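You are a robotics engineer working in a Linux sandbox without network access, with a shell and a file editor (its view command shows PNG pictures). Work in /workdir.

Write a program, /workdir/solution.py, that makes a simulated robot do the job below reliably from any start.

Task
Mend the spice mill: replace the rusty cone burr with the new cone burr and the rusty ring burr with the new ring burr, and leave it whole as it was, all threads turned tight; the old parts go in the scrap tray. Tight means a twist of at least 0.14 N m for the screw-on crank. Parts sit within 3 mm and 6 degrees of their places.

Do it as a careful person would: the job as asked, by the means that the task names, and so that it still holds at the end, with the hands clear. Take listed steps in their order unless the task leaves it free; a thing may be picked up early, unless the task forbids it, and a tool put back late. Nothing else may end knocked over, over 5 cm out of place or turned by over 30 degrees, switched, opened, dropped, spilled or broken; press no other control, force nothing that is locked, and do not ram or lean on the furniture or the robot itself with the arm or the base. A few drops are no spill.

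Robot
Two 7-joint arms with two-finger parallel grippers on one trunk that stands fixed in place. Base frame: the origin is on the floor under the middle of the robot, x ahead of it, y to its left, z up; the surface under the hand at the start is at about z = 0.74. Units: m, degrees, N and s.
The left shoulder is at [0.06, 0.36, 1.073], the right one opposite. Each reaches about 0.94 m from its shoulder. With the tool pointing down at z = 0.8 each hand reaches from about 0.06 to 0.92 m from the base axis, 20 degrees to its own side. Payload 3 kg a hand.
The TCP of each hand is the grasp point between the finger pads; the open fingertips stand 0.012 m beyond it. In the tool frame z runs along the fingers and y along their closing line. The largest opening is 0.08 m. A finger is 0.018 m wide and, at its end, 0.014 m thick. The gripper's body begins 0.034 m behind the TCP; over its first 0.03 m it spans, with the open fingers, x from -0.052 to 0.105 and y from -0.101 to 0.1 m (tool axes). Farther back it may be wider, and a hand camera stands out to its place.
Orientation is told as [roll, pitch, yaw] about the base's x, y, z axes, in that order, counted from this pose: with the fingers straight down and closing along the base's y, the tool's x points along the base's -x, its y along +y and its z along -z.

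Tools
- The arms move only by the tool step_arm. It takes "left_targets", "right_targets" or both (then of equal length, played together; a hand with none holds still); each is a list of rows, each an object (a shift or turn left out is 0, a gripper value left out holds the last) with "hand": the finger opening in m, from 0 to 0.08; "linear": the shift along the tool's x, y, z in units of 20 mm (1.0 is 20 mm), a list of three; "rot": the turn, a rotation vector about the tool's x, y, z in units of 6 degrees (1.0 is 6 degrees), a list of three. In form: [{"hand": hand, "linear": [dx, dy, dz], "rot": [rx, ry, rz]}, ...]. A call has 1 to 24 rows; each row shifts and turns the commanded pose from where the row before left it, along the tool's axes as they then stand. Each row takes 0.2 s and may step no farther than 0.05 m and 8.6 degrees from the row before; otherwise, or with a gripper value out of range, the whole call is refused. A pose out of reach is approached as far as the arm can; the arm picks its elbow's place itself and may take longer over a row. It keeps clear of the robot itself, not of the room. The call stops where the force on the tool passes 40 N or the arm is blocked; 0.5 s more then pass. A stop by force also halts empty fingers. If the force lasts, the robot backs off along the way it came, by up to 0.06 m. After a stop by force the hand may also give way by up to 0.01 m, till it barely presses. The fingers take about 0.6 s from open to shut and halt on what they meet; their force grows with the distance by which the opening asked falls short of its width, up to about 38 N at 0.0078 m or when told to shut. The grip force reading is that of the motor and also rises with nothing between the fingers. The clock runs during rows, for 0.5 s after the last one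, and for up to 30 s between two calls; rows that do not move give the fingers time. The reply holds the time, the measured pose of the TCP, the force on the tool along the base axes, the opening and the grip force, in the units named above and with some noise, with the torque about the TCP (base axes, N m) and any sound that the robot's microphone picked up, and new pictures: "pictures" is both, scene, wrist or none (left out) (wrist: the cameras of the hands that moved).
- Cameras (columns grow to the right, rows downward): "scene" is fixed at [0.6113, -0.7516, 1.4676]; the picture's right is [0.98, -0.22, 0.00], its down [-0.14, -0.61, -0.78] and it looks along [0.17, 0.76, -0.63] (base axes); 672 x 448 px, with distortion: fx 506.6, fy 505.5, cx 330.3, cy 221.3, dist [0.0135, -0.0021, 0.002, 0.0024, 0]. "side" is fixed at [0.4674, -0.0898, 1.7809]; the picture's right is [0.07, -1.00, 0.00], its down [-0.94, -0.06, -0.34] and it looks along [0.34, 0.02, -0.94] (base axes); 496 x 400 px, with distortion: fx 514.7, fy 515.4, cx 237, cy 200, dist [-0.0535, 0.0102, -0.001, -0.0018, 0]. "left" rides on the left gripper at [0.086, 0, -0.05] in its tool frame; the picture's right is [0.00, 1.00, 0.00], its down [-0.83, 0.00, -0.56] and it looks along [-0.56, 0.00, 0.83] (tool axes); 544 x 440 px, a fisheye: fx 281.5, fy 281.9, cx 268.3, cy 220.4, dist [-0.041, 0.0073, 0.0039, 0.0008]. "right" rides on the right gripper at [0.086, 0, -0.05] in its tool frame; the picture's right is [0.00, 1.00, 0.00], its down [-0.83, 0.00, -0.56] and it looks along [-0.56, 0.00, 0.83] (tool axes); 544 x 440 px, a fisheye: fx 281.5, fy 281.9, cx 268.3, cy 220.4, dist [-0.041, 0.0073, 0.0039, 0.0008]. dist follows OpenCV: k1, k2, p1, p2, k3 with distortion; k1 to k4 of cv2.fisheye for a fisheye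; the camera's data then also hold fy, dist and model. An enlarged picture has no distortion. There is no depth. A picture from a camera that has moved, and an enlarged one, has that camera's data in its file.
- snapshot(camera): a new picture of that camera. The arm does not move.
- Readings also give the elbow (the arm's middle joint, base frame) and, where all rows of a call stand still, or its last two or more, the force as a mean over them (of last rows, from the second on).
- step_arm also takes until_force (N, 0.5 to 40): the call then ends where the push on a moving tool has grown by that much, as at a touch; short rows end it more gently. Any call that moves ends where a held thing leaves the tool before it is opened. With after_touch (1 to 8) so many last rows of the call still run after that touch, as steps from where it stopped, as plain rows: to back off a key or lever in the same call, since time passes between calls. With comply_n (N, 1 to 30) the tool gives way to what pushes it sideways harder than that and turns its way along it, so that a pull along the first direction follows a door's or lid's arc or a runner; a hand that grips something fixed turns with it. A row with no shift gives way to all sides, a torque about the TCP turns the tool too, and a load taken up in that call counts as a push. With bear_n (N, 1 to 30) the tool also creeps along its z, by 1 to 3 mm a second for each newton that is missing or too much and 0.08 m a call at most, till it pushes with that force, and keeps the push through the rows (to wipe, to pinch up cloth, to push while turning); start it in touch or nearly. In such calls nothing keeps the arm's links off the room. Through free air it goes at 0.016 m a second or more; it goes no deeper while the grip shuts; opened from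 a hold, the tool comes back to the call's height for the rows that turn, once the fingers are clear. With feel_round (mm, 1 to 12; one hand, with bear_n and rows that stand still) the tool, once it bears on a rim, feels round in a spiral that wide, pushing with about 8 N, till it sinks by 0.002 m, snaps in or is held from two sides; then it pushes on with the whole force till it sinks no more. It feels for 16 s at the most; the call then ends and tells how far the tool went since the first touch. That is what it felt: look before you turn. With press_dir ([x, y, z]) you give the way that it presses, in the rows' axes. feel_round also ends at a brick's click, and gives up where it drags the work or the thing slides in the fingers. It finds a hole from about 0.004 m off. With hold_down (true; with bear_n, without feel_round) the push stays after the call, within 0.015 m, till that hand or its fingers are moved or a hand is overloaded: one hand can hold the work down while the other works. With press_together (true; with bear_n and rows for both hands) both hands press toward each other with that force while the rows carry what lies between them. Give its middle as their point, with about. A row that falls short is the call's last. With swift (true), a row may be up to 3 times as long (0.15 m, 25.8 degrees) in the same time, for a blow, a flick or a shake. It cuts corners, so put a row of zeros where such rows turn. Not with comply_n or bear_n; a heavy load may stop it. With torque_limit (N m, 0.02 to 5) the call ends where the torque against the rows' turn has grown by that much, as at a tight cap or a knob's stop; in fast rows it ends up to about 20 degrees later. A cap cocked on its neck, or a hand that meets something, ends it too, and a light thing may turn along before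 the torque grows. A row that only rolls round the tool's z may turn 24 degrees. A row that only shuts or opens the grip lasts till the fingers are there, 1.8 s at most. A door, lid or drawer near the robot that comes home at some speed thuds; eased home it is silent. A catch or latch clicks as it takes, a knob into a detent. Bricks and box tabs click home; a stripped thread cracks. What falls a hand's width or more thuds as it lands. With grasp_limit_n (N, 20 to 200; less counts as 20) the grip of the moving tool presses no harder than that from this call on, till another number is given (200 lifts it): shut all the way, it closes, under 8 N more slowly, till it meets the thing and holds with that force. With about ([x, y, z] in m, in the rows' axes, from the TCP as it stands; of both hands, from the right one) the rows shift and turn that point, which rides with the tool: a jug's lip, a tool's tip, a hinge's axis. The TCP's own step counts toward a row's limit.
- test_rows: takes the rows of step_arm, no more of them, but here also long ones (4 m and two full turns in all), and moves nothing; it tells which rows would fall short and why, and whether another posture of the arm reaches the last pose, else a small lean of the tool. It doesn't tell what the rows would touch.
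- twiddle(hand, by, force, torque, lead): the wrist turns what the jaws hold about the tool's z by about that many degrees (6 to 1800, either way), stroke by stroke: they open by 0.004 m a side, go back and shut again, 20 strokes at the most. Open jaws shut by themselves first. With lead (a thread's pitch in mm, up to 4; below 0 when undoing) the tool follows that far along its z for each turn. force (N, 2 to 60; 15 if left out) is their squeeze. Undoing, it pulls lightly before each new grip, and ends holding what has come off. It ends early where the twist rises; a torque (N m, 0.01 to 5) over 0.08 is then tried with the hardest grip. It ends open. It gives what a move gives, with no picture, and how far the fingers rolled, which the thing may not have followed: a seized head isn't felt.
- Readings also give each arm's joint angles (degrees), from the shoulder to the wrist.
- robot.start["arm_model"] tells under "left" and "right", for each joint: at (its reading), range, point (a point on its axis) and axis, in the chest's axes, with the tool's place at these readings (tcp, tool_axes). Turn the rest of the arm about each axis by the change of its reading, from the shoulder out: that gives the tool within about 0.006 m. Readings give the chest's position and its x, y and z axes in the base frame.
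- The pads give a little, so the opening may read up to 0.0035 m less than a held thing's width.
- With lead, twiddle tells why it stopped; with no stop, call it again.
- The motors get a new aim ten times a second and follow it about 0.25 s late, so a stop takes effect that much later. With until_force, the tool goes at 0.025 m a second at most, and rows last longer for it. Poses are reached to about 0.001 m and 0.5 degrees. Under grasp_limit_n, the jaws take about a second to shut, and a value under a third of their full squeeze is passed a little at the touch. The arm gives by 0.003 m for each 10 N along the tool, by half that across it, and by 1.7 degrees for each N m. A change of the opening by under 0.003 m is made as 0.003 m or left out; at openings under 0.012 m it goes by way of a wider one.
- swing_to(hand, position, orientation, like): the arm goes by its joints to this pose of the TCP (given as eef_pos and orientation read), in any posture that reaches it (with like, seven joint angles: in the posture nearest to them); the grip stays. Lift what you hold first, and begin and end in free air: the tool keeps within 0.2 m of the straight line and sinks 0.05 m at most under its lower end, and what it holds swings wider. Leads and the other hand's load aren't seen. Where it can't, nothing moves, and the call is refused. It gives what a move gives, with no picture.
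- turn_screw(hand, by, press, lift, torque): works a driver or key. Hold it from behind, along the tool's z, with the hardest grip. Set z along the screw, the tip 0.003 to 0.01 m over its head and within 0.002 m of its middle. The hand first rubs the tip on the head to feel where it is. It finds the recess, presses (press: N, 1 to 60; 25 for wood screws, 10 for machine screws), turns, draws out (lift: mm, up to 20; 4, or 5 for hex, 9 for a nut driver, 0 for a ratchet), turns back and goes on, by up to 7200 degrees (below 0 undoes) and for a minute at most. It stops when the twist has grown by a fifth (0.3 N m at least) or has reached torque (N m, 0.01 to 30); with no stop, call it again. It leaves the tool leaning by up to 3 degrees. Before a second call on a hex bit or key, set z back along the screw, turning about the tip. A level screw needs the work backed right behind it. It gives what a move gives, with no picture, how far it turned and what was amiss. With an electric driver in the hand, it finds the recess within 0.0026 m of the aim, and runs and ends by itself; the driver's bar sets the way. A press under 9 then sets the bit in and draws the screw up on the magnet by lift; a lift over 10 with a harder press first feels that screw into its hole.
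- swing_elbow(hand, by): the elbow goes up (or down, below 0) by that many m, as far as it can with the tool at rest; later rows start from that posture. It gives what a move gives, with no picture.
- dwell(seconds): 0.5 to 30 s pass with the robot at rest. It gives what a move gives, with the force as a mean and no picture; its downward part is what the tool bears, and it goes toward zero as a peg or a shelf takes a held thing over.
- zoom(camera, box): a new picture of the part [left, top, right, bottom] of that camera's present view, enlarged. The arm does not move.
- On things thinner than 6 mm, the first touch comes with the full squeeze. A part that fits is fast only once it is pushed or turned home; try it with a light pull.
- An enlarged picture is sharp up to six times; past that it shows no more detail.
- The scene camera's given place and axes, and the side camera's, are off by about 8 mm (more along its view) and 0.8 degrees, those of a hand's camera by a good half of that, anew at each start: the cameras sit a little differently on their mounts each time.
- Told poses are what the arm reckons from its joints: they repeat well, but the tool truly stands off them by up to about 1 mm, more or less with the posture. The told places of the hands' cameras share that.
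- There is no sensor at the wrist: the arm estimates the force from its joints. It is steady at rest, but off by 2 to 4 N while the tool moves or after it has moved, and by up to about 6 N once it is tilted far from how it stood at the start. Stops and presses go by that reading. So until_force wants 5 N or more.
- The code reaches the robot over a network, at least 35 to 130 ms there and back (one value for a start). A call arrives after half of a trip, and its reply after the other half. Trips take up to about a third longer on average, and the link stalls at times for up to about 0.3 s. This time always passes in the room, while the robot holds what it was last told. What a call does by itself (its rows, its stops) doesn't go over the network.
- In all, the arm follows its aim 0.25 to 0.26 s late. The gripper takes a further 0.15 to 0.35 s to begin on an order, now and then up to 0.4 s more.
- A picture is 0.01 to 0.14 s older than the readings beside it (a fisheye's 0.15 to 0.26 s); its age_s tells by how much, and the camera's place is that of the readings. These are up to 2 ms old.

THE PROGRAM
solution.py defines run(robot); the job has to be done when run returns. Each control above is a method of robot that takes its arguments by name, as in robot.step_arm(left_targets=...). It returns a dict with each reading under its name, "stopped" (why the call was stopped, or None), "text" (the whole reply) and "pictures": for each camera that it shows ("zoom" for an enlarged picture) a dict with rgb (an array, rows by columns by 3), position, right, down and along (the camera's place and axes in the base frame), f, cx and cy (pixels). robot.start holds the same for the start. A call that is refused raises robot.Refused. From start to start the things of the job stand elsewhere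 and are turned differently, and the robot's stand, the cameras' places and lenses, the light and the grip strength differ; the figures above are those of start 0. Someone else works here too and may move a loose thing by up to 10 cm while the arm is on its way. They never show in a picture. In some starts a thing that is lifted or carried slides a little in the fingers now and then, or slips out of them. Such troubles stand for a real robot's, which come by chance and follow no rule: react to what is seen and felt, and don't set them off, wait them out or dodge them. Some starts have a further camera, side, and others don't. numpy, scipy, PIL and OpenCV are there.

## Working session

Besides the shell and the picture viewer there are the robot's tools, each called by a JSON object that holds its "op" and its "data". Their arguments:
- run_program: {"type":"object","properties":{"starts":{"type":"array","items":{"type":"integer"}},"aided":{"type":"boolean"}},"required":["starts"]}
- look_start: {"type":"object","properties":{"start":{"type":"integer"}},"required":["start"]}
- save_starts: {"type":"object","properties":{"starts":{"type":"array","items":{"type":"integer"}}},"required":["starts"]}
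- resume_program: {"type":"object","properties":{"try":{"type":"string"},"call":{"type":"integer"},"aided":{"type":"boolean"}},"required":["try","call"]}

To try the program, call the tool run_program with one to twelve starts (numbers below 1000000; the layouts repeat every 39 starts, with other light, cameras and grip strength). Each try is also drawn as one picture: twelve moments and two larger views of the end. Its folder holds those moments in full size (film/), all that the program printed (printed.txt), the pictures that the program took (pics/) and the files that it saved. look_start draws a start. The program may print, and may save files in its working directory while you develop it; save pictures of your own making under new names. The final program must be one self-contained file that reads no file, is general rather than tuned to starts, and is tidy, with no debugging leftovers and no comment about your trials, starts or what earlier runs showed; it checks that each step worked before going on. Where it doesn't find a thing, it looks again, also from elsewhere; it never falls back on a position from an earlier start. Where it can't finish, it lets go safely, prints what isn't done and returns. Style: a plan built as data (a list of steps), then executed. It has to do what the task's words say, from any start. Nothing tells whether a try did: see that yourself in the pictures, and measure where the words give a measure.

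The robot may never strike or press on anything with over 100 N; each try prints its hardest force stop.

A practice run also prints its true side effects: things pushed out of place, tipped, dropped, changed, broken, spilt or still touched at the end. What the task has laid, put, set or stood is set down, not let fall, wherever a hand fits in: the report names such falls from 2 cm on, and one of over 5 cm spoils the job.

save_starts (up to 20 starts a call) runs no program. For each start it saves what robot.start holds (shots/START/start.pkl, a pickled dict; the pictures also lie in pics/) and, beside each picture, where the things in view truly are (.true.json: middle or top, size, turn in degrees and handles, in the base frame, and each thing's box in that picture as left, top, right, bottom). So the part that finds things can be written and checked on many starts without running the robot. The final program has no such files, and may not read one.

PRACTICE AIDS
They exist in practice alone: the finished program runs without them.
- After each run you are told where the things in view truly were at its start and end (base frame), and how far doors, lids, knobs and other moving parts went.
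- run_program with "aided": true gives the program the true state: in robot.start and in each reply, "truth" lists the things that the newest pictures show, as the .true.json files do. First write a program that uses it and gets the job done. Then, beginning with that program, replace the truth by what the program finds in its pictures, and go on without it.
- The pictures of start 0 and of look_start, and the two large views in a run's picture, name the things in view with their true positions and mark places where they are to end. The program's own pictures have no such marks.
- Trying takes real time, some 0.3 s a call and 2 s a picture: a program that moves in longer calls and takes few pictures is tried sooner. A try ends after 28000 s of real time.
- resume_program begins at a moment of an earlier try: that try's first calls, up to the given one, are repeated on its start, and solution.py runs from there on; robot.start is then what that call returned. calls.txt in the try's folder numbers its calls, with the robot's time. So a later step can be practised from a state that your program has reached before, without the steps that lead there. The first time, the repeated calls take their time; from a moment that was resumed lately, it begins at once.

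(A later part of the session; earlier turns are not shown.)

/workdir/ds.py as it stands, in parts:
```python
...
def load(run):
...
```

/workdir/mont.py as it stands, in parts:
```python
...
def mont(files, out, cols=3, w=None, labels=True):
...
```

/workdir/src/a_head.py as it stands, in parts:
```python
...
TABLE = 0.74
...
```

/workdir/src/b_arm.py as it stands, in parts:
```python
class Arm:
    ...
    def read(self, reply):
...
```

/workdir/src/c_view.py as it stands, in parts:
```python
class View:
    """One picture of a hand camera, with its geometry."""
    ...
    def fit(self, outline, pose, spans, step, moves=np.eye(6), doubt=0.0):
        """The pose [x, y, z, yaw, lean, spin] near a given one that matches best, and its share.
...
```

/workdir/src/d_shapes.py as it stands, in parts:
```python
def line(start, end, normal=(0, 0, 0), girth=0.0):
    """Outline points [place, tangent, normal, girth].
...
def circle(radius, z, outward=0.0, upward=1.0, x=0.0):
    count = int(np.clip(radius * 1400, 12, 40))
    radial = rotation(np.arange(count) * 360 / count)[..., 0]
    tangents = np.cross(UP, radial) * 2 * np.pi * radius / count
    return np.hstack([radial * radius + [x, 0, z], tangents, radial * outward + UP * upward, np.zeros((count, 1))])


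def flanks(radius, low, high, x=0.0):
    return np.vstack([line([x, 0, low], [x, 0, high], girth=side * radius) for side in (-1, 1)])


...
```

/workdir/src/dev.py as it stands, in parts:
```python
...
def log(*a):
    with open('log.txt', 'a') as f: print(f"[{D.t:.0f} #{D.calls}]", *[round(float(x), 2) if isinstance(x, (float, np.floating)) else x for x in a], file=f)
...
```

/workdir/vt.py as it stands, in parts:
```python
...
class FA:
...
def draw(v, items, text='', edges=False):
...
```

```bash
cd /workdir && grep -n -A40 "transfer hopper" runs/020_start2/log.txt | head -70; echo; tail -32 runs/020_start2/log.txt; for s in 0 1 3 4 5; do echo == $s; grep -E "TROUBLE|STOP|HEARD|feel" runs/020_start$s/log.txt; done
```

```text
47:[221 #132] transfer hopper right [  0.56   -0.113   0.889 100.208   0.   ] table
48-[227 #135] sight mill 0.61 [ 0.785  0.399  0.    -0.602  0.     0.   ] err [ 1.344 -1.085  0.   ] tilt 0
49-[231 #137] sight hopper 0.71 [0.149 0.    0.    0.121 0.    0.   ] err [ 0.448 -0.565  0.   ] tilt 0
50-[242 #144] put hopper table [0.415 0.105 0.795 0.    0.   ]
51-[247 #146] inhand hopper 0.51 [ 0.583 -0.485  0.063] -0.37 w 0.02 err [-0.001 -0.785  0.263] tilt 1
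52-[250 #148] inhand hopper 0.54 [ 0.992 -0.348  0.298] -0.53 w 0.02 err [ 0.797 -1.061  0.998] tilt 1
53-[254 #151] touch True -0.2
54-[257 #154] sight hopper 0.75 [-0.644 -0.212  0.    -0.447  0.     0.   ] err [ 0.356 -1.212  0.   ] tilt 0
55-[257 #154] settled True 0.68 80.08
56-[265 #158] transfer rusty ring left [ 0.56  -0.113  0.85  20.    45.   ] tray
57-[271 #161] sight mill 0.59 [-1.764  1.412  0.     0.765  0.     0.   ] err [-0.42   0.326  0.   ] tilt 0
58-[280 #165] red rusty ring 0.52 0.77
59-[280 #165] sight rusty ring 0.77 [0.485 0.235 0.    0.    0.    0.   ] err [-0.98   1.082  0.   ] tilt 0
60-[294 #175] put rusty ring tray [ 0.676  0.137  0.766 80.    45.   ]
61-[299 #177] sight tray 0.52 [-2.236  1.533  0.    -0.054  0.     0.   ] err [-0.803  0.404]
62-[299 #178] inhand rusty ring 0.83 [ 1.687  0.885 -1.048] -2.01 w 0.04 err [-0.656  1.132  0.527] tilt 2
63-[304 #181] inhand rusty ring 0.85 [ 1.797  0.892 -0.724] -1.5 w 0.04 err [-1.515  1.624  1.362] tilt 2
64-[308 #184] touch True 0.87
65-[311 #187] red rusty ring 0.61 0.85
66-[311 #187] sight rusty ring 0.85 [-0.542 -0.746  0.     0.     0.     0.   ] err [-0.299  0.658  0.   ] tilt 0
67-[311 #187] settled True 0.92 0
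68-[313 #188] transfer rusty cone left [ 0.559 -0.111  0.865 20.    45.   ] tray
69-[319 #191] sight mill 0.72 [-0.212  0.084  0.     0.118  0.     0.   ] err [-0.631  0.41   0.   ] tilt 0
70-[325 #194] red rusty cone 0.5 0.63
71-[325 #194] sight rusty cone 0.63 [0.904 0.485 0.    0.    0.    0.   ] err [-0.773  1.416  0.   ] tilt 0
72-[344 #205] put rusty cone tray [   0.634    0.103    0.781 -140.      45.   ]
73-[350 #208] sight tray 0.59 [0.084 1.377 0.    0.094 0.    0.   ] err [-0.719  1.782]
74-[350 #209] inhand rusty cone 0.7 [-0.063 -0.443 -0.233] 0.0 w 0.02 err [-0.3    0.528 -0.251] tilt 1
75-[357 #213] inhand rusty cone 0.65 [-0.283 -0.615 -1.209] 0.15 w 0.02 err [-0.864  1.116 -1.334] tilt 0
76-[361 #216] touch True -1.31
77-[364 #219] red rusty cone 0.6 0.8
78-[364 #219] sight rusty cone 0.8 [0.235 0.35  0.    0.    0.    0.   ] err [-0.547  1.272  0.   ] tilt 0
79-[364 #219] settled True 0.42 0
80-[373 #223] transfer new cone right [  0.74   -0.172   0.777 -60.     45.   ] mill
81-[378 #226] red new cone 0.06 0.81
82-[378 #226] sight new cone 0.81 [-1.458 -0.444  0.     0.     0.     0.   ] err [ 0.156 -0.794  0.   ] tilt 0
83-[383 #230] red new cone 0.07 0.73
84-[383 #230] sight new cone 0.73 [0.276 0.37  0.    0.    0.    0.   ] err [ 0.432 -0.424  0.   ] tilt 0
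85-[391 #235] put new cone mill [  0.558  -0.111   0.865 -60.     45.   ]
86-[394 #237] sight mill 0.45 [ 1.06  -1.78   0.     0.146  0.     0.   ] err [ 0.429 -1.37   0.   ] tilt 0
87-[394 #238] inhand new cone 0.72 [1.066 0.302 0.628] 0.21 w 0.02 err [ 0.922 -1.344 -0.294] tilt 0
--
106:[455 #277] transfer hopper right [ 0.414  0.105  0.795 -0.547  0.   ] mill
107-[460 #280] sight hopper 0.86 [0.056 0.084 0.    0.065 0.    0.   ] err [ 0.412 -1.128  0.   ] tilt 0
108-[464 #283] sight hopper 0.69 [ 0.149  0.     0.    -0.128  0.     0.   ] err [ 0.562 -1.128  0.   ] tilt 0
109-[474 #290] STOP step_arm stopped in row 7 (right hand): the held thing left the tool; the commanded pose is now the
110-[474 #290] TROUBLE the right arm was stopped: stopped in row 7 (right hand): the held thing left the tool; the commanded pose is now the measured one
111-[477 #295] find hopper table [0.374 0.128 0.74 ] [0.14] [   0.353    0.12     0.74  -103.179    0.       0.   ] truth [0.361, 0.119, 0.778] 67 -166.0
112-[477 #296] find hopper table [0.582 0.12  0.74 ] [0.15] [   0.603    0.139    0.74  -149.353    0.       0.   ] truth [0.361, 0.119, 0.778] 67 -166.0
113-[477 #297] find hopper mill [ 0.559 -0.113  0.834] [0.04] [   0.564   -0.114    0.834 -223.957    0.       0.   ] truth [0.361, 0.119, 0.778] 67 -166.0
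114-[477 #298] find hopper table [ 0.559 -0.113  0.828] [0.22] [   0.504   -0.058    0.828 -223.918    0.       0.   ] truth [0.361, 0.119, 0.778] 67 -166.0
115-[477 #299] find hopper tray [0.674 0.122 0.744] [0.18] [   0.656    0.12     0.744 -241.646    0.       0.   ] truth [0.361, 0.119, 0.778] 67 -166.0
116-[477 #300] find hopper table [ 0.686 -0.228  0.74 ] [0.11] [   0.645   -0.193    0.74  -227.6      0.       0.   ] truth [0.361, 0.119, 0.778] 67 -166.0
117-[477 #301] find hopper table [ 0.75 -0.3   0.74] [0.13] [   0.789   -0.295    0.74  -110.892    0.       0.   ] truth [0.361, 0.119, 0.778] 67 -166.0
118-[496 #307] find hopper table [0.386 0.116 0.74 ] [0.1] [   0.349    0.123    0.74  -172.282    0.       0.   ] truth [0.361, 0.119, 0.778] 67 -166.0
119-[496 #308] find hopper table [0.582 0.12  0.74 ] [0.17] [   0.625    0.148    0.74  -136.7      0.       0.   ] truth [0.361, 0.119, 0.778] 67 -166.0
120-[496 #309] find hopper mill [ 0.559 -0.113  0.834] [0.06] [   0.562   -0.12     0.834 -252.462    0.       0.   ] truth [0.361, 0.119, 0.778] 67 -166.0
121-[496 #310] find hopper table [ 0.559 -0.113  0.828] [0.2] [   0.518   -0.056    0.828 -257.35     0.       0.   ] truth [0.361, 0.119, 0.778] 67 -166.0
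122-[496 #311] find hopper tray [0.674 0.122 0.744] [0.16] [   0.673    0.134    0.744 -239.346    0.       0.   ] truth [0.361, 0.119, 0.778] 67 -166.0
123-[496 #312] find hopper table [ 0.598 -0.216  0.74 ] [0.13] [  0.563  -0.174   0.74  -96.189   0.      0.   ] truth [0.361, 0.119, 0.778] 67 -166.0
124-[510 #315] find hopper table [0.39  0.148 0.74 ] [0.12] [   0.372    0.164    0.74  -195.484    0.       0.   ] truth [0.361, 0.119, 0.778] 67 -166.0
125-[510 #316] find hopper tray [0.674 0.122 0.744] [0.18] [   0.633    0.141    0.744 -110.629    0.       0.   ] truth [0.361, 0.119, 0.778] 67 -166.0
126-[518 #319] find hopper table [0.386 0.116 0.74 ] [0.1] [   0.374    0.139    0.74  -172.427    0.       0.   ] truth [0.361, 0.119, 0.778] 67 -166.0
127-[518 #320] find hopper mill [ 0.559 -0.113  0.834] [0.12] [   0.564   -0.114    0.834 -169.688    0.       0.   ] truth [0.361, 0.119, 0.778] 67 -166.0
128-[518 #321] find hopper table [ 0.559 -0.113  0.828] [0.17] [   0.571   -0.064    0.828 -111.78     0.       0.   ] truth [0.361, 0.119, 0.778] 67 -166.0
129-[518 #322] find hopper tray [0.674 0.122 0.744] [0.19] [   0.687    0.116    0.744 -266.67     0.       0.   ] truth [0.361, 0.119, 0.778] 67 -166.0
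130-[533 #328] find hopper table [0.394 0.1   0.74 ] [0.13] [   0.378    0.095    0.74  -231.877    0.       0.   ] truth [0.361, 0.119, 0.778] 67 -166.0
131-[533 #329] find hopper table [0.602 0.068 0.74 ] [0.19] [   0.641    0.1      0.74  -221.35     0.       0.   ] truth [0.361, 0.119, 0.778] 67 -166.0
132-[533 #330] find hopper mill [ 0.559 -0.113  0.834] [0.09] [   0.558   -0.107    0.834 -214.773    0.       0.   ] truth [0.361, 0.119, 0.778] 67 -166.0
133-[533 #331] find hopper table [ 0.559 -0.113  0.828] [0.17] [   0.591   -0.131    0.828 -238.278    0.       0.   ] truth [0.361, 0.119, 0.778] 67 -166.0

[477 #298] find hopper table [ 0.559 -0.113  0.828] [0.22] [   0.504   -0.058    0.828 -223.918    0.       0.   ] truth [0.361, 0.119, 0.778] 67 -166.0
[477 #299] find hopper tray [0.674 0.122 0.744] [0.18] [   0.656    0.12     0.744 -241.646    0.       0.   ] truth [0.361, 0.119, 0.778] 67 -166.0
[477 #300] find hopper table [ 0.686 -0.228  0.74 ] [0.11] [   0.645   -0.193    0.74  -227.6      0.       0.   ] truth [0.361, 0.119, 0.778] 67 -166.0
[477 #301] find hopper table [ 0.75 -0.3   0.74] [0.13] [   0.789   -0.295    0.74  -110.892    0.       0.   ] truth [0.361, 0.119, 0.778] 67 -166.0
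[496 #307] find hopper table [0.386 0.116 0.74 ] [0.1] [   0.349    0.123    0.74  -172.282    0.       0.   ] truth [0.361, 0.119, 0.778] 67 -166.0
[496 #308] find hopper table [0.582 0.12  0.74 ] [0.17] [   0.625    0.148    0.74  -136.7      0.       0.   ] truth [0.361, 0.119, 0.778] 67 -166.0
[496 #309] find hopper mill [ 0.559 -0.113  0.834] [0.06] [   0.562   -0.12     0.834 -252.462    0.       0.   ] truth [0.361, 0.119, 0.778] 67 -166.0
[496 #310] find hopper table [ 0.559 -0.113  0.828] [0.2] [   0.518   -0.056    0.828 -257.35     0.       0.   ] truth [0.361, 0.119, 0.778] 67 -166.0
[496 #311] find hopper tray [0.674 0.122 0.744] [0.16] [   0.673    0.134    0.744 -239.346    0.       0.   ] truth [0.361, 0.119, 0.778] 67 -166.0
[496 #312] find hopper table [ 0.598 -0.216  0.74 ] [0.13] [  0.563  -0.174   0.74  -96.189   0.      0.   ] truth [0.361, 0.119, 0.778] 67 -166.0
[510 #315] find hopper table [0.39  0.148 0.74 ] [0.12] [   0.372    0.164    0.74  -195.484    0.       0.   ] truth [0.361, 0.119, 0.778] 67 -166.0
[510 #316] find hopper tray [0.674 0.122 0.744] [0.18] [   0.633    0.141    0.744 -110.629    0.       0.   ] truth [0.361, 0.119, 0.778] 67 -166.0
[518 #319] find hopper table [0.386 0.116 0.74 ] [0.1] [   0.374    0.139    0.74  -172.427    0.       0.   ] truth [0.361, 0.119, 0.778] 67 -166.0
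[518 #320] find hopper mill [ 0.559 -0.113  0.834] [0.12] [   0.564   -0.114    0.834 -169.688    0.       0.   ] truth [0.361, 0.119, 0.778] 67 -166.0
[518 #321] find hopper table [ 0.559 -0.113  0.828] [0.17] [   0.571   -0.064    0.828 -111.78     0.       0.   ] truth [0.361, 0.119, 0.778] 67 -166.0
[518 #322] find hopper tray [0.674 0.122 0.744] [0.19] [   0.687    0.116    0.744 -266.67     0.       0.   ] truth [0.361, 0.119, 0.778] 67 -166.0
[533 #328] find hopper table [0.394 0.1   0.74 ] [0.13] [   0.378    0.095    0.74  -231.877    0.       0.   ] truth [0.361, 0.119, 0.778] 67 -166.0
[533 #329] find hopper table [0.602 0.068 0.74 ] [0.19] [   0.641    0.1      0.74  -221.35     0.       0.   ] truth [0.361, 0.119, 0.778] 67 -166.0
[533 #330] find hopper mill [ 0.559 -0.113  0.834] [0.09] [   0.558   -0.107    0.834 -214.773    0.       0.   ] truth [0.361, 0.119, 0.778] 67 -166.0
[533 #331] find hopper table [ 0.559 -0.113  0.828] [0.17] [   0.591   -0.131    0.828 -238.278    0.       0.   ] truth [0.361, 0.119, 0.778] 67 -166.0
[533 #332] find hopper table [ 0.814 -0.228  0.74 ] [0.08] [   0.849   -0.227    0.74  -195.978    0.       0.   ] truth [0.361, 0.119, 0.778] 67 -166.0
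[533 #333] find hopper table [ 0.65 -0.46  0.74] [0.08] [   0.637   -0.43     0.74  -256.035    0.       0.   ] truth [0.361, 0.119, 0.778] 67 -166.0
[543 #336] find hopper table [0.594 0.076 0.74 ] [0.2] [   0.63     0.087    0.74  -138.939    0.       0.   ] truth [0.361, 0.119, 0.778] 67 -166.0
[543 #337] find hopper mill [ 0.559 -0.113  0.834] [0.11] [   0.555   -0.108    0.834 -242.538    0.       0.   ] truth [0.361, 0.119, 0.778] 67 -166.0
[543 #338] find hopper table [ 0.559 -0.113  0.828] [0.17] [  0.52   -0.112   0.828 -88.016   0.      0.   ] truth [0.361, 0.119, 0.778] 67 -166.0
[543 #339] find hopper tray [0.674 0.122 0.744] [0.22] [   0.629    0.079    0.744 -121.467    0.       0.   ] truth [0.361, 0.119, 0.778] 67 -166.0
[543 #340] find hopper table [ 0.502 -0.18   0.74 ] [0.15] [   0.529   -0.145    0.74  -232.511    0.       0.   ] truth [0.361, 0.119, 0.778] 67 -166.0
[543 #341] find hopper table [ 0.634 -0.464  0.74 ] [0.05] [   0.651   -0.423    0.74  -246.65     0.       0.   ] truth [0.361, 0.119, 0.778] 67 -166.0
[556 #344] find hopper mill [ 0.559 -0.113  0.834] [0.03] [   0.554   -0.118    0.834 -176.414    0.       0.   ] truth [0.361, 0.119, 0.778] 67 -166.0
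[556 #345] find hopper table [ 0.559 -0.113  0.828] [0.15] [   0.585   -0.163    0.828 -234.218    0.       0.   ] truth [0.361, 0.119, 0.778] 67 -166.0
[556 #346] find hopper table [ 0.566 -0.188  0.74 ] [0.17] [   0.553   -0.151    0.74  -169.225    0.       0.   ] truth [0.361, 0.119, 0.778] 67 -166.0
[556 #347] find hopper table [ 0.842 -0.096  0.74 ] [0.21] [   0.873   -0.115    0.74  -127.144    0.       0.   ] truth [0.361, 0.119, 0.778] 67 -166.0
== 0
[265 #151] TROUBLE the hopper does not come off
== 1
== 3
[353 #208] TROUBLE the rusty cone does not come off
== 4
== 5
[505 #311] STOP step_arm stopped in row 3 (right hand): the force on the tool passed its limit at 40 N (the reading
[505 #311] feel -0.45 [ 3.068 -0.223]
```

View /workdir/runs/020_start2/film.png

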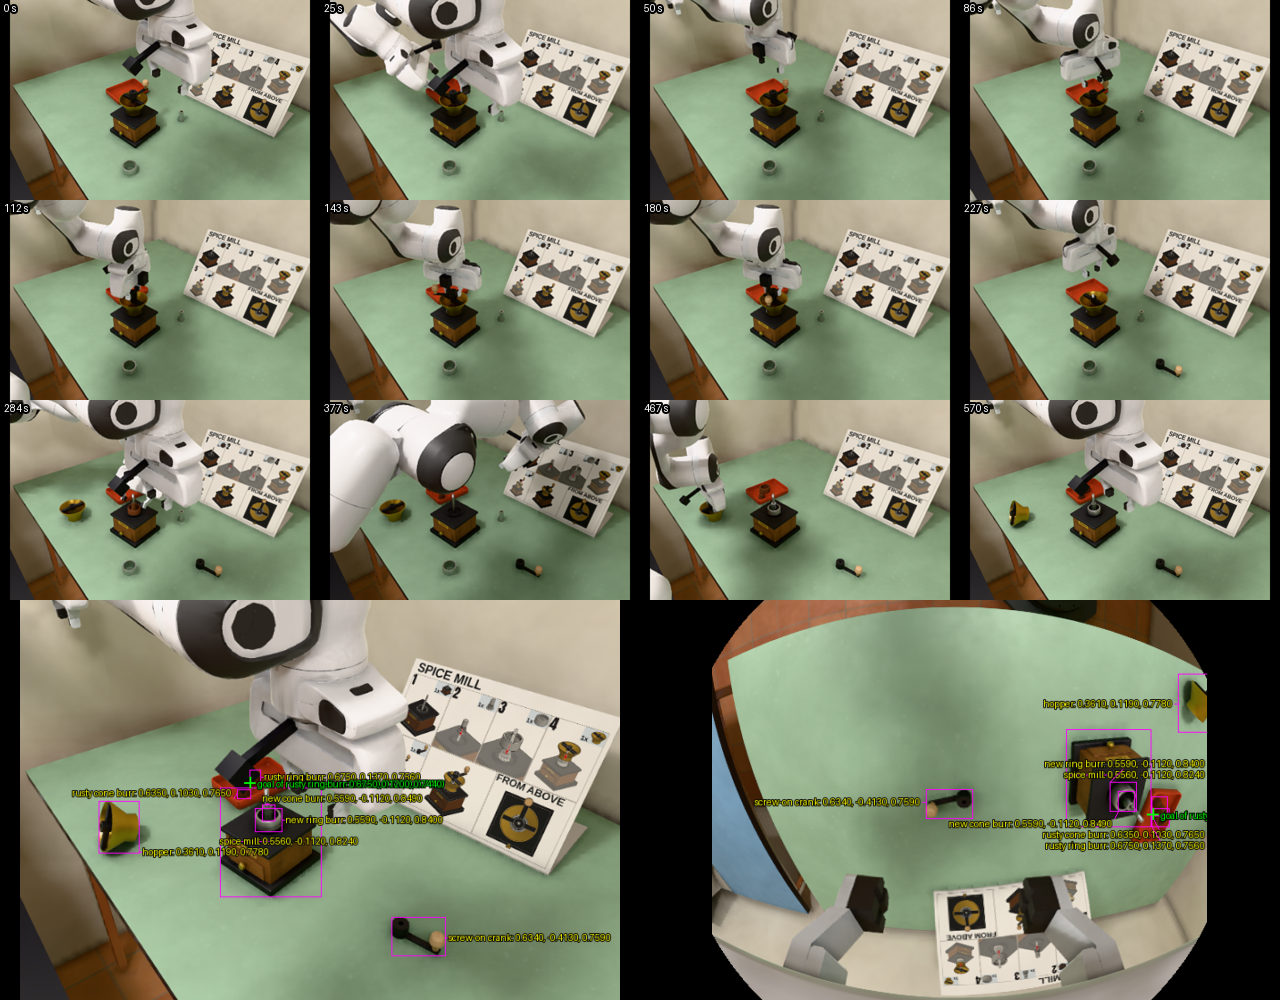

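```bash
cd /workdir && grep -B12 -A5 "STOP" runs/020_start5/log.txt; sed -n '305,313p' runs/020_start5/calls.txt | cut -c1-260; echo; grep -B4 -A3 TROUBLE runs/020_start0/log.txt;  sed -n '147,153p' runs/020_start0/calls.txt | cut -c1-260; grep -B4 -A3 TROUBLE runs/020_start3/log.txt;  sed -n '204,210p' runs/020_start3/calls.txt | cut -c1-260; for s in 0 1 3 4 5; do echo; tail -8 runs/020_start$s/log.txt; done
```

```text
[452 #281] touch True 0.47
[454 #284] red new ring 0.04 0.81
[454 #284] sight new ring 0.81 [0.259 0.37  0.    0.    0.    0.   ] err [-0.423  0.552  0.   ] tilt 0
[454 #284] settled True 0.45 0
[456 #285] transfer hopper right [ 0.414  0.175  0.795 60.467  0.   ] mill
[465 #289] sight hopper 0.89 [-0.399  0.     0.    -0.302  0.     0.   ] err [-1.127  1.177  0.   ] tilt 0
[468 #292] sight hopper 0.77 [0.488 0.    0.    0.043 0.    0.   ] err [-0.639  1.177  0.   ] tilt 0
[481 #300] put hopper mill [ 0.634  0.055  0.889 85.766  0.   ]
[484 #302] sight mill 0.43 [-1.447  0.389  0.     0.726  0.     0.   ] err [-2.123  0.781  0.   ] tilt 0
[484 #303] inhand hopper 0.51 [-0.355  0.293 -0.37 ] 0.16 w 0.02 err [-1.123  0.867 -0.17 ] tilt 0
[493 #307] inhand hopper 0.55 [-0.105  0.649  0.246] 0.05 w 0.02 err [-0.465  1.459 -0.254] tilt 0
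[498 #310] touch True 15.05
[505 #311] STOP step_arm stopped in row 3 (right hand): the force on the tool passed its limit at 40 N (the reading
[505 #311] feel -0.45 [ 3.068 -0.223]
[508 #314] sight hopper 0.72 [ 2.76  -0.056  0.    -2.401  0.     0.   ] err [-0.37   1.515  0.   ] tilt 0
[508 #314] settled True 2.76 -2.99
[509 #315] transfer crank right [  0.414  -0.105   0.758 150.211   0.   ] mill
[514 #318] sight crank 0.51 [-0.333 -0.681  0.    -0.507  0.     0.   ] err [-1.431  1.125  0.   ] tilt 0
305 446.4 s step_arm
306 447.5 s step_arm
307 450.5 s step_arm
308 451.5 s step_arm
309 453.0 s step_arm
310 454.4 s step_arm
311 454.5 s zoom
312 456.2 s step_arm
313 456.7 s test_rows

[242 #138] settled True 2.19 0
[244 #139] transfer hopper right [ 0.794 -0.104  0.889 92.528  0.   ] table
[250 #142] sight mill 0.66 [ 1.2    0.295  0.    -0.961  0.     0.   ] err [ 1.25  -0.498  0.   ] tilt 0
[255 #144] sight hopper 0.71 [ 0.399  0.14   0.    -0.02   0.     0.   ] err [ 0.645 -0.201  0.   ] tilt 0
[265 #151] TROUBLE the hopper does not come off
[270 #154] transfer hopper right [ 0.796 -0.103  0.889 92.509  0.   ] table
[272 #157] sight mill 0.65 [-0.84  -0.093  0.     0.738  0.     0.   ] err [ 0.409 -0.591  0.   ] tilt 0
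[278 #160] sight hopper 0.7 [0.    0.    0.    1.534 0.    0.   ] err [ 0.405 -0.434  0.   ] tilt 0
147 237.8 s step_arm
148 238.8 s step_arm
149 240.5 s step_arm
150 241.9 s step_arm
151 242.0 s zoom
152 244.4 s step_arm
153 244.8 s test_rows
[325 #191] transfer rusty cone left [ 0.65  -0.116  0.865 50.    45.   ] tray
[331 #194] sight mill 0.76 [ 0.     0.149  0.    -0.029  0.     0.   ] err [-1.601  0.926  0.   ] tilt 0
[339 #198] red rusty cone 0.52 0.6
[339 #198] sight rusty cone 0.6 [ 0.454 -0.197  0.     0.     0.     0.   ] err [-1.236  0.003  0.   ] tilt 0
[353 #208] TROUBLE the rusty cone does not come off
[358 #211] transfer rusty cone left [ 0.651 -0.116  0.865 50.    45.   ] tray
[362 #214] sight mill 0.76 [-0.084 -0.233  0.     0.     0.     0.   ] err [-1.685 -0.307  0.   ] tilt 0
[367 #216] red rusty cone 0.52 0.61
204 316.4 s step_arm
205 318.7 s step_arm
206 319.7 s step_arm
207 321.4 s step_arm
208 322.8 s step_arm
209 323.0 s zoom
210 325.1 s step_arm

[651 #370] stroke 3.15 [ 0.794 -0.103  0.918 22.1    0.1  ] stopped in row 9 (right hand): the torque grew by the amount
[666 #378] stroke 3.9 [  0.794  -0.103   0.917 -72.9     0.1  ] None
[679 #385] stroke 4.65 [  0.794  -0.103   0.916 -73.3    -0.1  ] None
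[694 #392] stroke 5.07 [ 0.794 -0.104  0.915 45.6    0.   ] stopped in row 15 (right hand): the torque grew by the amoun
[710 #400] stroke 5.74 [  0.794  -0.103   0.915 -49.2    -0.3  ] None
[719 #405] stroke 5.97 [  0.794  -0.103   0.914 105.5     0.   ] stopped in row 8 (right hand): the torque grew by the amount
[724 #409] sight crank 0.61 [ 0.389  0.14   0.    -0.846  0.     0.   ] err [1.3   0.062 0.032] tilt 0
[724 #409] settled True 0.41 0

[603 #383] stroke 3.09 [  0.572  -0.042   0.918 -39.9     0.2  ] None
[615 #390] stroke 3.75 [  0.573  -0.043   0.917 -39.8    -0.1  ] None
[625 #395] stroke 4.42 [  0.573  -0.043   0.916 -40.4    -0.1  ] None
[641 #402] stroke 5.09 [  0.573  -0.043   0.915 -40.5    -0.2  ] None
[655 #409] stroke 5.75 [  0.573  -0.043   0.914 -40.2    -0.1  ] None
[666 #416] stroke 5.98 [  0.573  -0.043   0.915 118.2     0.2  ] stopped in row 8 (right hand): the torque grew by the amount
[671 #420] sight crank 0.6 [0.436 0.177 0.    4.24  0.    0.   ] err [ 1.645 -0.356 -0.976] tilt 0
[671 #420] settled True 0.47 0

[733 #434] stroke 3.52 [  0.651  -0.116   0.917 -44.5     0.1  ] None
[743 #439] stroke 3.72 [  0.652  -0.117   0.917 121.     -0.1  ] stopped in row 4 (right hand): the torque grew by the amount
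[755 #445] stroke 4.47 [  0.652  -0.116   0.917 -64.5     0.   ] None
[766 #452] stroke 4.52 [  0.652  -0.117   0.915 188.1    -0.1  ] stopped in row 3 (right hand): the torque grew by the amount
[786 #460] stroke 5.27 [  0.652  -0.117   0.915 -57.2    -0.4  ] None
[799 #465] stroke 5.93 [  0.652  -0.117   0.914 -23.3     0.2  ] stopped in row 22 (right hand): the torque grew by the amoun
[803 #469] sight crank 0.38 [ 0.408 -0.084  0.     4.876  0.     0.   ] err [ 0.705 -0.995 -0.911] tilt 0
[803 #469] settled True 0.42 0

[626 #386] stroke 3.0 [  0.653   0.033   0.918 -35.6     0.2  ] None
[636 #392] stroke 3.67 [  0.653   0.033   0.917 -35.6    -0.2  ] None
[647 #397] stroke 4.34 [  0.653   0.033   0.916 -36.3     0.   ] None
[658 #402] stroke 5.01 [  0.653   0.033   0.916 -37.2     0.   ] None
[674 #409] stroke 5.67 [  0.653   0.033   0.915 -37.     -0.1  ] None
[687 #416] stroke 6.0 [ 0.653  0.033  0.914 86.4   -0.1  ] stopped in row 11 (right hand): the torque grew by the amoun
[692 #420] sight crank 0.65 [-0.056  0.468  0.    -1.242  0.     0.   ] err [0.134 0.557 0.005] tilt 0
[692 #420] settled True 0.47 0

[596 #368] stroke 2.71 [  0.636   0.055   0.918 -39.2    -0.1  ] None
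[608 #375] stroke 3.38 [  0.636   0.055   0.918 -39.3    -0.1  ] None
[618 #380] stroke 4.04 [  0.636   0.055   0.916 -39.9     0.   ] None
[629 #385] stroke 4.79 [  0.636   0.055   0.915 -40.8    -0.1  ] None
[647 #392] stroke 5.54 [  0.635   0.055   0.915 -40.6     0.1  ] None
[659 #397] stroke 6.0 [ 0.636  0.055  0.914 66.4    0.1  ] stopped in row 15 (right hand): the torque grew by the amoun
[663 #401] sight crank 0.51 [ 0.056  0.847  0.    -2.667  0.     0.   ] err [0.025 1.925 0.006] tilt 0
[663 #401] settled True 0.85 0
```

```bash
cd /workdir && ls runs/020_start2/pics | tail -50 | tr '\n' ' '; cat mont.py
```

```text
387_zoom.json 387_zoom.png 391_left.json 391_left.png 392_zoom.json 392_zoom.png 393_zoom.json 393_zoom.png 394_zoom.json 394_zoom.png 395_zoom.json 395_zoom.png 401_right.json 401_right.png 402_zoom.json 402_zoom.png 403_zoom.json 403_zoom.png 404_zoom.json 404_zoom.png 405_zoom.json 405_zoom.png 406_zoom.json 406_zoom.png 407_zoom.json 407_zoom.png 410_right.json 410_right.png 411_zoom.json 411_zoom.png 412_zoom.json 412_zoom.png 413_zoom.json 413_zoom.png 414_zoom.json 414_zoom.png 416_zoom.json 416_zoom.png 417_zoom.json 417_zoom.png 420_right.json 420_right.png 421_zoom.json 421_zoom.png 422_zoom.json 422_zoom.png 423_zoom.json 423_zoom.png 424_zoom.json 424_zoom.png import sys, cv2, numpy as np
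def mont(files, out, cols=3, w=None, labels=True):
    ims=[cv2.imread(f) if isinstance(f,str) else f for f in files]
    W=w or max(i.shape[1] for i in ims)
    ims=[cv2.resize(i,(W,int(i.shape[0]*W/i.shape[1])),interpolation=cv2.INTER_AREA if W<i.shape[1] else cv2.INTER_CUBIC) for i in ims]
    H=max(i.shape[0] for i in ims)
    rows=(len(ims)+cols-1)//cols
    M=np.zeros((rows*H,cols*W,3),np.uint8)
    for k,i in enumerate(ims):
        if labels and isinstance(files[k],str):
            cv2.putText(i,'/'.join(files[k].split('/')[-3:]).replace('/pics','').replace('.png',''),(3,14),0,0.45,(0,255,255),1)
        M[k//cols*H:k//cols*H+i.shape[0],k%cols*W:(k%cols+1)*W]=i
    cv2.imwrite(out,M)
if __name__=='__main__':
    mont(sys.argv[4:],sys.argv[1],int(sys.argv[2]),int(sys.argv[3]) or None)
```

```bash
cd /workdir && ls runs/020_start2/pics | grep png | tr '\n' ' ' | cut -c 500-; ls runs/020_start5/pics | grep png | tr '\n' ' '| cut -c 400-
```

```text
g 182_zoom.png 193_zoom.png 195_zoom.png 202_zoom.png 211_zoom.png 215_zoom.png 229_zoom.png 230_zoom.png 234_zoom.png 240_zoom.png 246_zoom.png 249_zoom.png 265_zoom.png 266_zoom.png 271_zoom.png 277_zoom.png 286_zoom.png 290_zoom.png 298_zoom.png 299_zoom.png 303_zoom.png 310_zoom.png 316_zoom.png 320_zoom.png 332_zoom.png 333_zoom.png 336_zoom.png 342_zoom.png 347_zoom.png 350_zoom.png 362_right.png 363_zoom.png 364_zoom.png 365_zoom.png 366_zoom.png 367_zoom.png 368_zoom.png 369_zoom.png 376_left.png 377_zoom.png 378_zoom.png 379_zoom.png 380_zoom.png 381_zoom.png 382_zoom.png 385_left.png 386_zoom.png 387_zoom.png 391_left.png 392_zoom.png 393_zoom.png 394_zoom.png 395_zoom.png 401_right.png 402_zoom.png 403_zoom.png 404_zoom.png 405_zoom.png 406_zoom.png 407_zoom.png 410_right.png 411_zoom.png 412_zoom.png 413_zoom.png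 414_zoom.png 416_zoom.png 417_zoom.png 420_right.png 421_zoom.png 422_zoom.png 423_zoom.png 424_zoom.png 
right.png 084_zoom.png 085_right.png 086_zoom.png 087_zoom.png 092_zoom.png 094_zoom.png 168_zoom.png 170_zoom.png 179_zoom.png 185_zoom.png 189_zoom.png 201_zoom.png 206_zoom.png 212_zoom.png 221_zoom.png 226_zoom.png 238_zoom.png 239_zoom.png 243_zoom.png 252_zoom.png 257_zoom.png 262_zoom.png 272_zoom.png 273_zoom.png 276_zoom.png 284_zoom.png 293_zoom.png 297_zoom.png 307_zoom.png 308_zoom.png 312_zoom.png 321_zoom.png 326_zoom.png 330_zoom.png 341_zoom.png 342_zoom.png 344_zoom.png 353_zoom.png 359_zoom.png 362_zoom.png 374_zoom.png 375_zoom.png 379_zoom.png 387_zoom.png 392_zoom.png 395_zoom.png 406_zoom.png 407_zoom.png 411_zoom.png 481_zoom.png 
```

```bash
cd /workdir && P=runs/020_start2/pics; python3 mont.py m1.png 3 420 $P/363_zoom.png $P/377_zoom.png $P/386_zoom.png $P/392_zoom.png $P/402_zoom.png $P/347_zoom.png runs/020_start5/pics/{374,375,379}_zoom.png
```

```text
(no output)
```

View /workdir/m1.png

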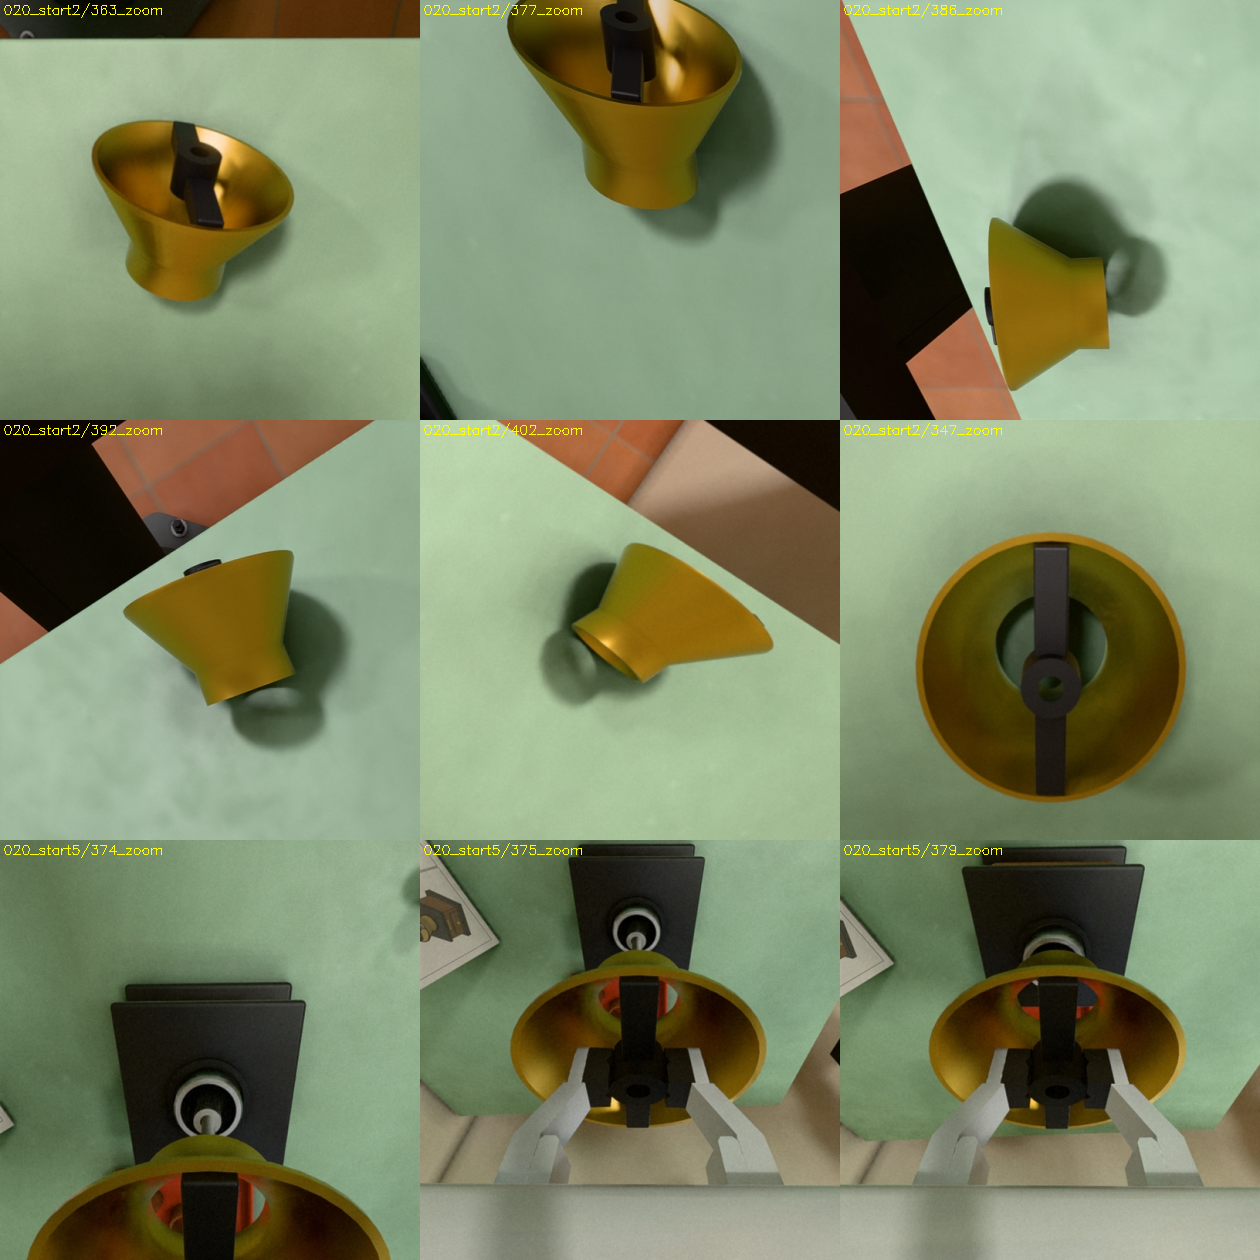

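```bash
cd /workdir && cat > rel.py <<'E'
import re,sys,glob,numpy as np
def err(l):
    m=re.search(r'err \[([^\]]*)\]',l); return np.array(m.group(1).split(),float) if m else None
for f in sorted(sum([glob.glob(f'runs/{r}_start*/log.txt') for r in sys.argv[1:]],[])):
    L=open(f).read().split('\n'); out=[]
    for i,l in enumerate(L):
        m=re.search(r'put (.*) mill \[',l)
        if not m: continue
        mill=hand=None; sh=0
        for k in L[i+1:i+12]:
            if 'sight mill' in k: mill=err(k); sh=k.split()[4]
            if 'inhand' in k: hand=err(k)
            if 'touch' in k:
                if mill is not None and hand is not None: out.append(f"{m.group(1)[-4:]} {sh} m({mill[0]:4.1f},{mill[1]:4.1f}) rel {np.linalg.norm((mill-hand)[:2]):.1f} t{float(k.split()[-1]):5.1f}")
                break
    print(f[5:16],' | '.join(out))
E
python3 rel.py 019 020; grep -h "sight mill" runs/020_start5/log.txt
```

```text
019_start3/ cone 0.47 m(-0.5,-1.2) rel 1.9 t -0.7 | ring 0.44 m(-0.1,-1.6) rel 1.3 t  0.2 | pper 0.52 m(-0.6,-1.4) rel 1.6 t  0.5 | rank 0.6 m(-0.5,-1.9) rel 0.2 t  1.6
020_start0/ cone 0.43 m( 0.5,-1.0) rel 0.3 t  0.5 | ring 0.46 m( 0.5,-1.0) rel 0.4 t  0.1 | pper 0.45 m( 0.9,-0.1) rel 0.5 t  0.6 | rank 0.68 m( 0.4, 0.2) rel 2.2 t  1.5
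020_start1/ cone 0.45 m( 1.2,-1.0) rel 1.2 t  0.0 | ring 0.53 m( 1.4,-0.9) rel 1.5 t  0.4 | pper 0.51 m( 1.5,-0.5) rel 0.4 t -0.5 | rank 0.73 m( 1.3,-0.8) rel 0.9 t  1.4
020_start2/ cone 0.45 m( 0.4,-1.4) rel 0.5 t -0.4 | ring 0.49 m( 0.1,-1.5) rel 1.0 t  0.6
020_start3/ cone 0.47 m(-0.3,-1.6) rel 1.5 t  0.4 | ring 0.46 m(-0.6,-1.5) rel 1.8 t  0.7 | pper 0.53 m(-0.4,-1.1) rel 0.7 t -0.3 | rank 0.6 m( 0.3,-1.4) rel 0.5 t  1.8
020_start4/ cone 0.46 m(-0.8, 0.2) rel 0.4 t  0.1 | ring 0.43 m(-0.9, 0.2) rel 0.9 t  0.2 | pper 0.51 m(-0.2, 0.2) rel 0.2 t  0.1 | rank 0.65 m( 0.5,-0.1) rel 1.6 t  1.6
020_start5/ cone 0.5 m(-0.8, 0.5) rel 0.5 t  0.4 | ring 0.38 m(-0.7, 0.4) rel 0.8 t  0.5 | pper 0.43 m(-2.1, 0.8) rel 1.8 t 15.1 | rank 0.65 m(-0.4, 0.5) rel 0.6 t  1.4
[28 #22] sight mill 0.68 [-0.24   0.499  0.     0.006  0.     0.   ] err [-0.605 -0.371  0.   ] tilt 0
[57 #40] sight mill 0.68 [-0.084  0.343  0.     0.598  0.     0.   ] err [-0.696  1.044  0.   ] tilt 0
[86 #63] sight mill 0.63 [ 0.14  -0.315  0.    -0.217  0.     0.   ] err [-0.556  0.729  0.   ] tilt 0
[221 #138] sight mill 0.69 [ 0.233  0.343  0.    -0.072  0.     0.   ] err [-0.323  1.072  0.   ] tilt 0
[271 #169] sight mill 0.59 [ 0.233 -2.727  0.    -0.089  0.     0.   ] err [-0.09  -1.655  0.   ] tilt 0
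[321 #200] sight mill 0.72 [-0.233  0.     0.    -0.053  0.     0.   ] err [-0.323 -1.655  0.   ] tilt 0
[391 #243] sight mill 0.5 [-0.436  2.131  0.     0.429  0.     0.   ] err [-0.759  0.476  0.   ] tilt 0
[438 #273] sight mill 0.38 [ 0.084 -0.084  0.    -0.426  0.     0.   ] err [-0.675  0.392  0.   ] tilt 0
[484 #302] sight mill 0.43 [-1.447  0.389  0.     0.726  0.     0.   ] err [-2.123  0.781  0.   ] tilt 0
[533 #330] sight mill 0.65 [ 2.767 -0.305  0.    -1.563  0.     0.   ] err [-0.356  0.476  0.   ] tilt 0
```

```bash
cd /workdir && cat vt.py ds.py | head -80; cat runs/020_start2/pics/363_zoom.json | head -40 | tr -d '\n ' ; ls runs/020_start2/pics | grep true | head -3; grep calibrate runs/020_start2/log.txt
```

```text
import sys, time, pickle, glob, os
import ds
from mont import mont
for f in 'a_head.py c_view.py d_shapes.py'.split(): exec(open('/workdir/src/'+f).read())
np.set_printoptions(precision=1, suppress=True, linewidth=200)
NAMES = {"mill": "spice mill", "tray": "scrap", "crank": "screw-on crank", "hopper": "hopper", "rusty ring": "rusty ring burr",
         "rusty cone": "rusty cone burr", "new ring": "new ring burr", "new cone": "new cone burr"}
class FA:
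    def __init__(s, m=None): s.mount = np.zeros(6) if m is None else m
def tpose(truth, name):
    t = truth.get(NAMES[name])
    if t is None: return None
    if name == 'tray': return np.array([*t['top'][:2], TABLE, t['yaw'] + 90, 0, 0])
    c = np.array(t['centre']); yaw = t['yaw']; z = t['foot_top_z'][0]
    if name == 'mill': c = c - rotation(yaw) @ [0, -0.003, 0]
    if name == 'crank': yaw += 90; c = c - rotation(yaw) @ [0.0305, 0, 0]
    return np.array([c[0], c[1], z, yaw, 0, 0])
def draw(v, items, text='', edges=False):
    im = v.rgb[:, :, ::-1].copy()
    if edges:
        im = (255*(im/255)**0.6).astype(np.uint8); im[np.linalg.norm(v.edges,axis=-1)>0.3]=(255,255,255)
    for (o, p), c in zip(items, [(255,0,255),(255,255,0),(0,0,255),(255,0,0)]*9):
        px, st = v.trace(o, np.array([p]))
        for q, s in zip(px[0], st[0]):
            if np.abs(s).sum() > 0 and np.abs(q).max()<2000: cv2.circle(im, tuple(int(round(a*8)) for a in q), 14, c, -1, cv2.LINE_AA, 3)
    cv2.putText(im, text, (3, 22), 0, 0.7, (0, 255, 255), 2)
    return im
RUNS = sorted(os.path.basename(d) for d in glob.glob('/workdir/runs/014_*'))
import pickle, json, glob, os, sys, numpy as np, cv2
def load(run):
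    d=f'/workdir/runs/{run}'
    S=pickle.load(open(d+'/shots.pkl','rb'))
    P=[p for p in sorted(glob.glob(d+'/pics/*.png')) if not os.path.basename(p).startswith('000_')]
    out=[];i=0
    for k,s in enumerate(S):
        if i>=len(P): break
        s=dict(s); s['file']=P[i]; s['run']=run; s['k']=k; i+=1; out.append(s)
    return out
def pic(s):
    j=json.load(open(s['file'][:-4]+'.json')); j['rgb']=cv2.imread(s['file'])[:,:,::-1].copy(); return j
if __name__=='__main__':
    for s in load(sys.argv[1]): print(s['k'],s['calls'],os.path.basename(s['file']),s['tag'],s['hand'],s['name'],s['pose'].round(3))
{"position":[0.3281,0.1053,1.0533],"right":[0.0066,1.0,0.002],"down":[0.8267,-0.0065,0.5626],"along":[0.5626,-0.002,-0.8267],"f":590.7,"cx":209.7,"cy":597.8,"age_s":0.197}[28 #21] calibrate left 6 [ 4.424  2.541 -2.95 ] 0.54
[66 #42] calibrate right 6 [1.126 1.81  5.544] 0.22
```

```bash
cd /workdir && cat > t_lie.py <<'E'
from vt import *
import json
def view(f, m):
    j=json.load(open(f[:-4]+'.json')); j['rgb']=cv2.imread(f)[:,:,::-1].copy(); return View(FA(np.r_[np.array(m)/1e3,0,0,0]), j)
P='runs/020_start2/pics/'; Rm=[1.126,1.81,5.544]; Lm=[4.424,2.541,-2.95]
def slant(r0,z0,r1,z1):
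    return np.vstack([line([0,s*r0,z0],[0,s*r1,z1]) for s in (-1,1)])
O=np.vstack([circle(0.0499,0.0544,1,0.6), circle(0.0473,0.0545), circle(0.011,0.062), circle(0.0265,0,1,-0.3), flanks(0.0265,0,0.017)])
ims=[]
for f,m in (('363',Rm),('377',Lm),('386',Lm),('392',Lm),('402',Rm),('364',Rm)):
    v=view(P+f+'_zoom.png',m); t=time.time()
    p,s=v.fit(O,np.array([0.385,0.125,TABLE+0.0244,0,-67,0]) if f!='364' else np.array([0.58,0.12,TABLE+0.0244,0,-67,0]),[0.04,0.04,0,180,0,0],0.003)
    print(f,round(s,2),p[:3]*1e3,p[3:],round(time.time()-t,1))
    ims.append(draw(v,[(O,p)],f'{s:.2f}'))
mont(ims,'m1.png',3,420)
E
python3 t_lie.py
```

```text
363 0.47 [389.7 113.4 764.4] [-11.2 -67.    0. ] 2.6
377 0.41 [385.6 110.8 764.4] [-12.1 -67.    0. ] 2.6
386 0.74 [383.1 117.2 764.4] [-11.7 -67.    0. ] 2.6
392 0.71 [382.4 111.9 764.4] [-11.1 -67.    0. ] 2.6
402 0.74 [389.2 116.3 764.4] [-10.9 -67.    0. ] 2.5
364 0.22 [618.  133.4 764.4] [-81.8 -67.    0. ] 2.7
```

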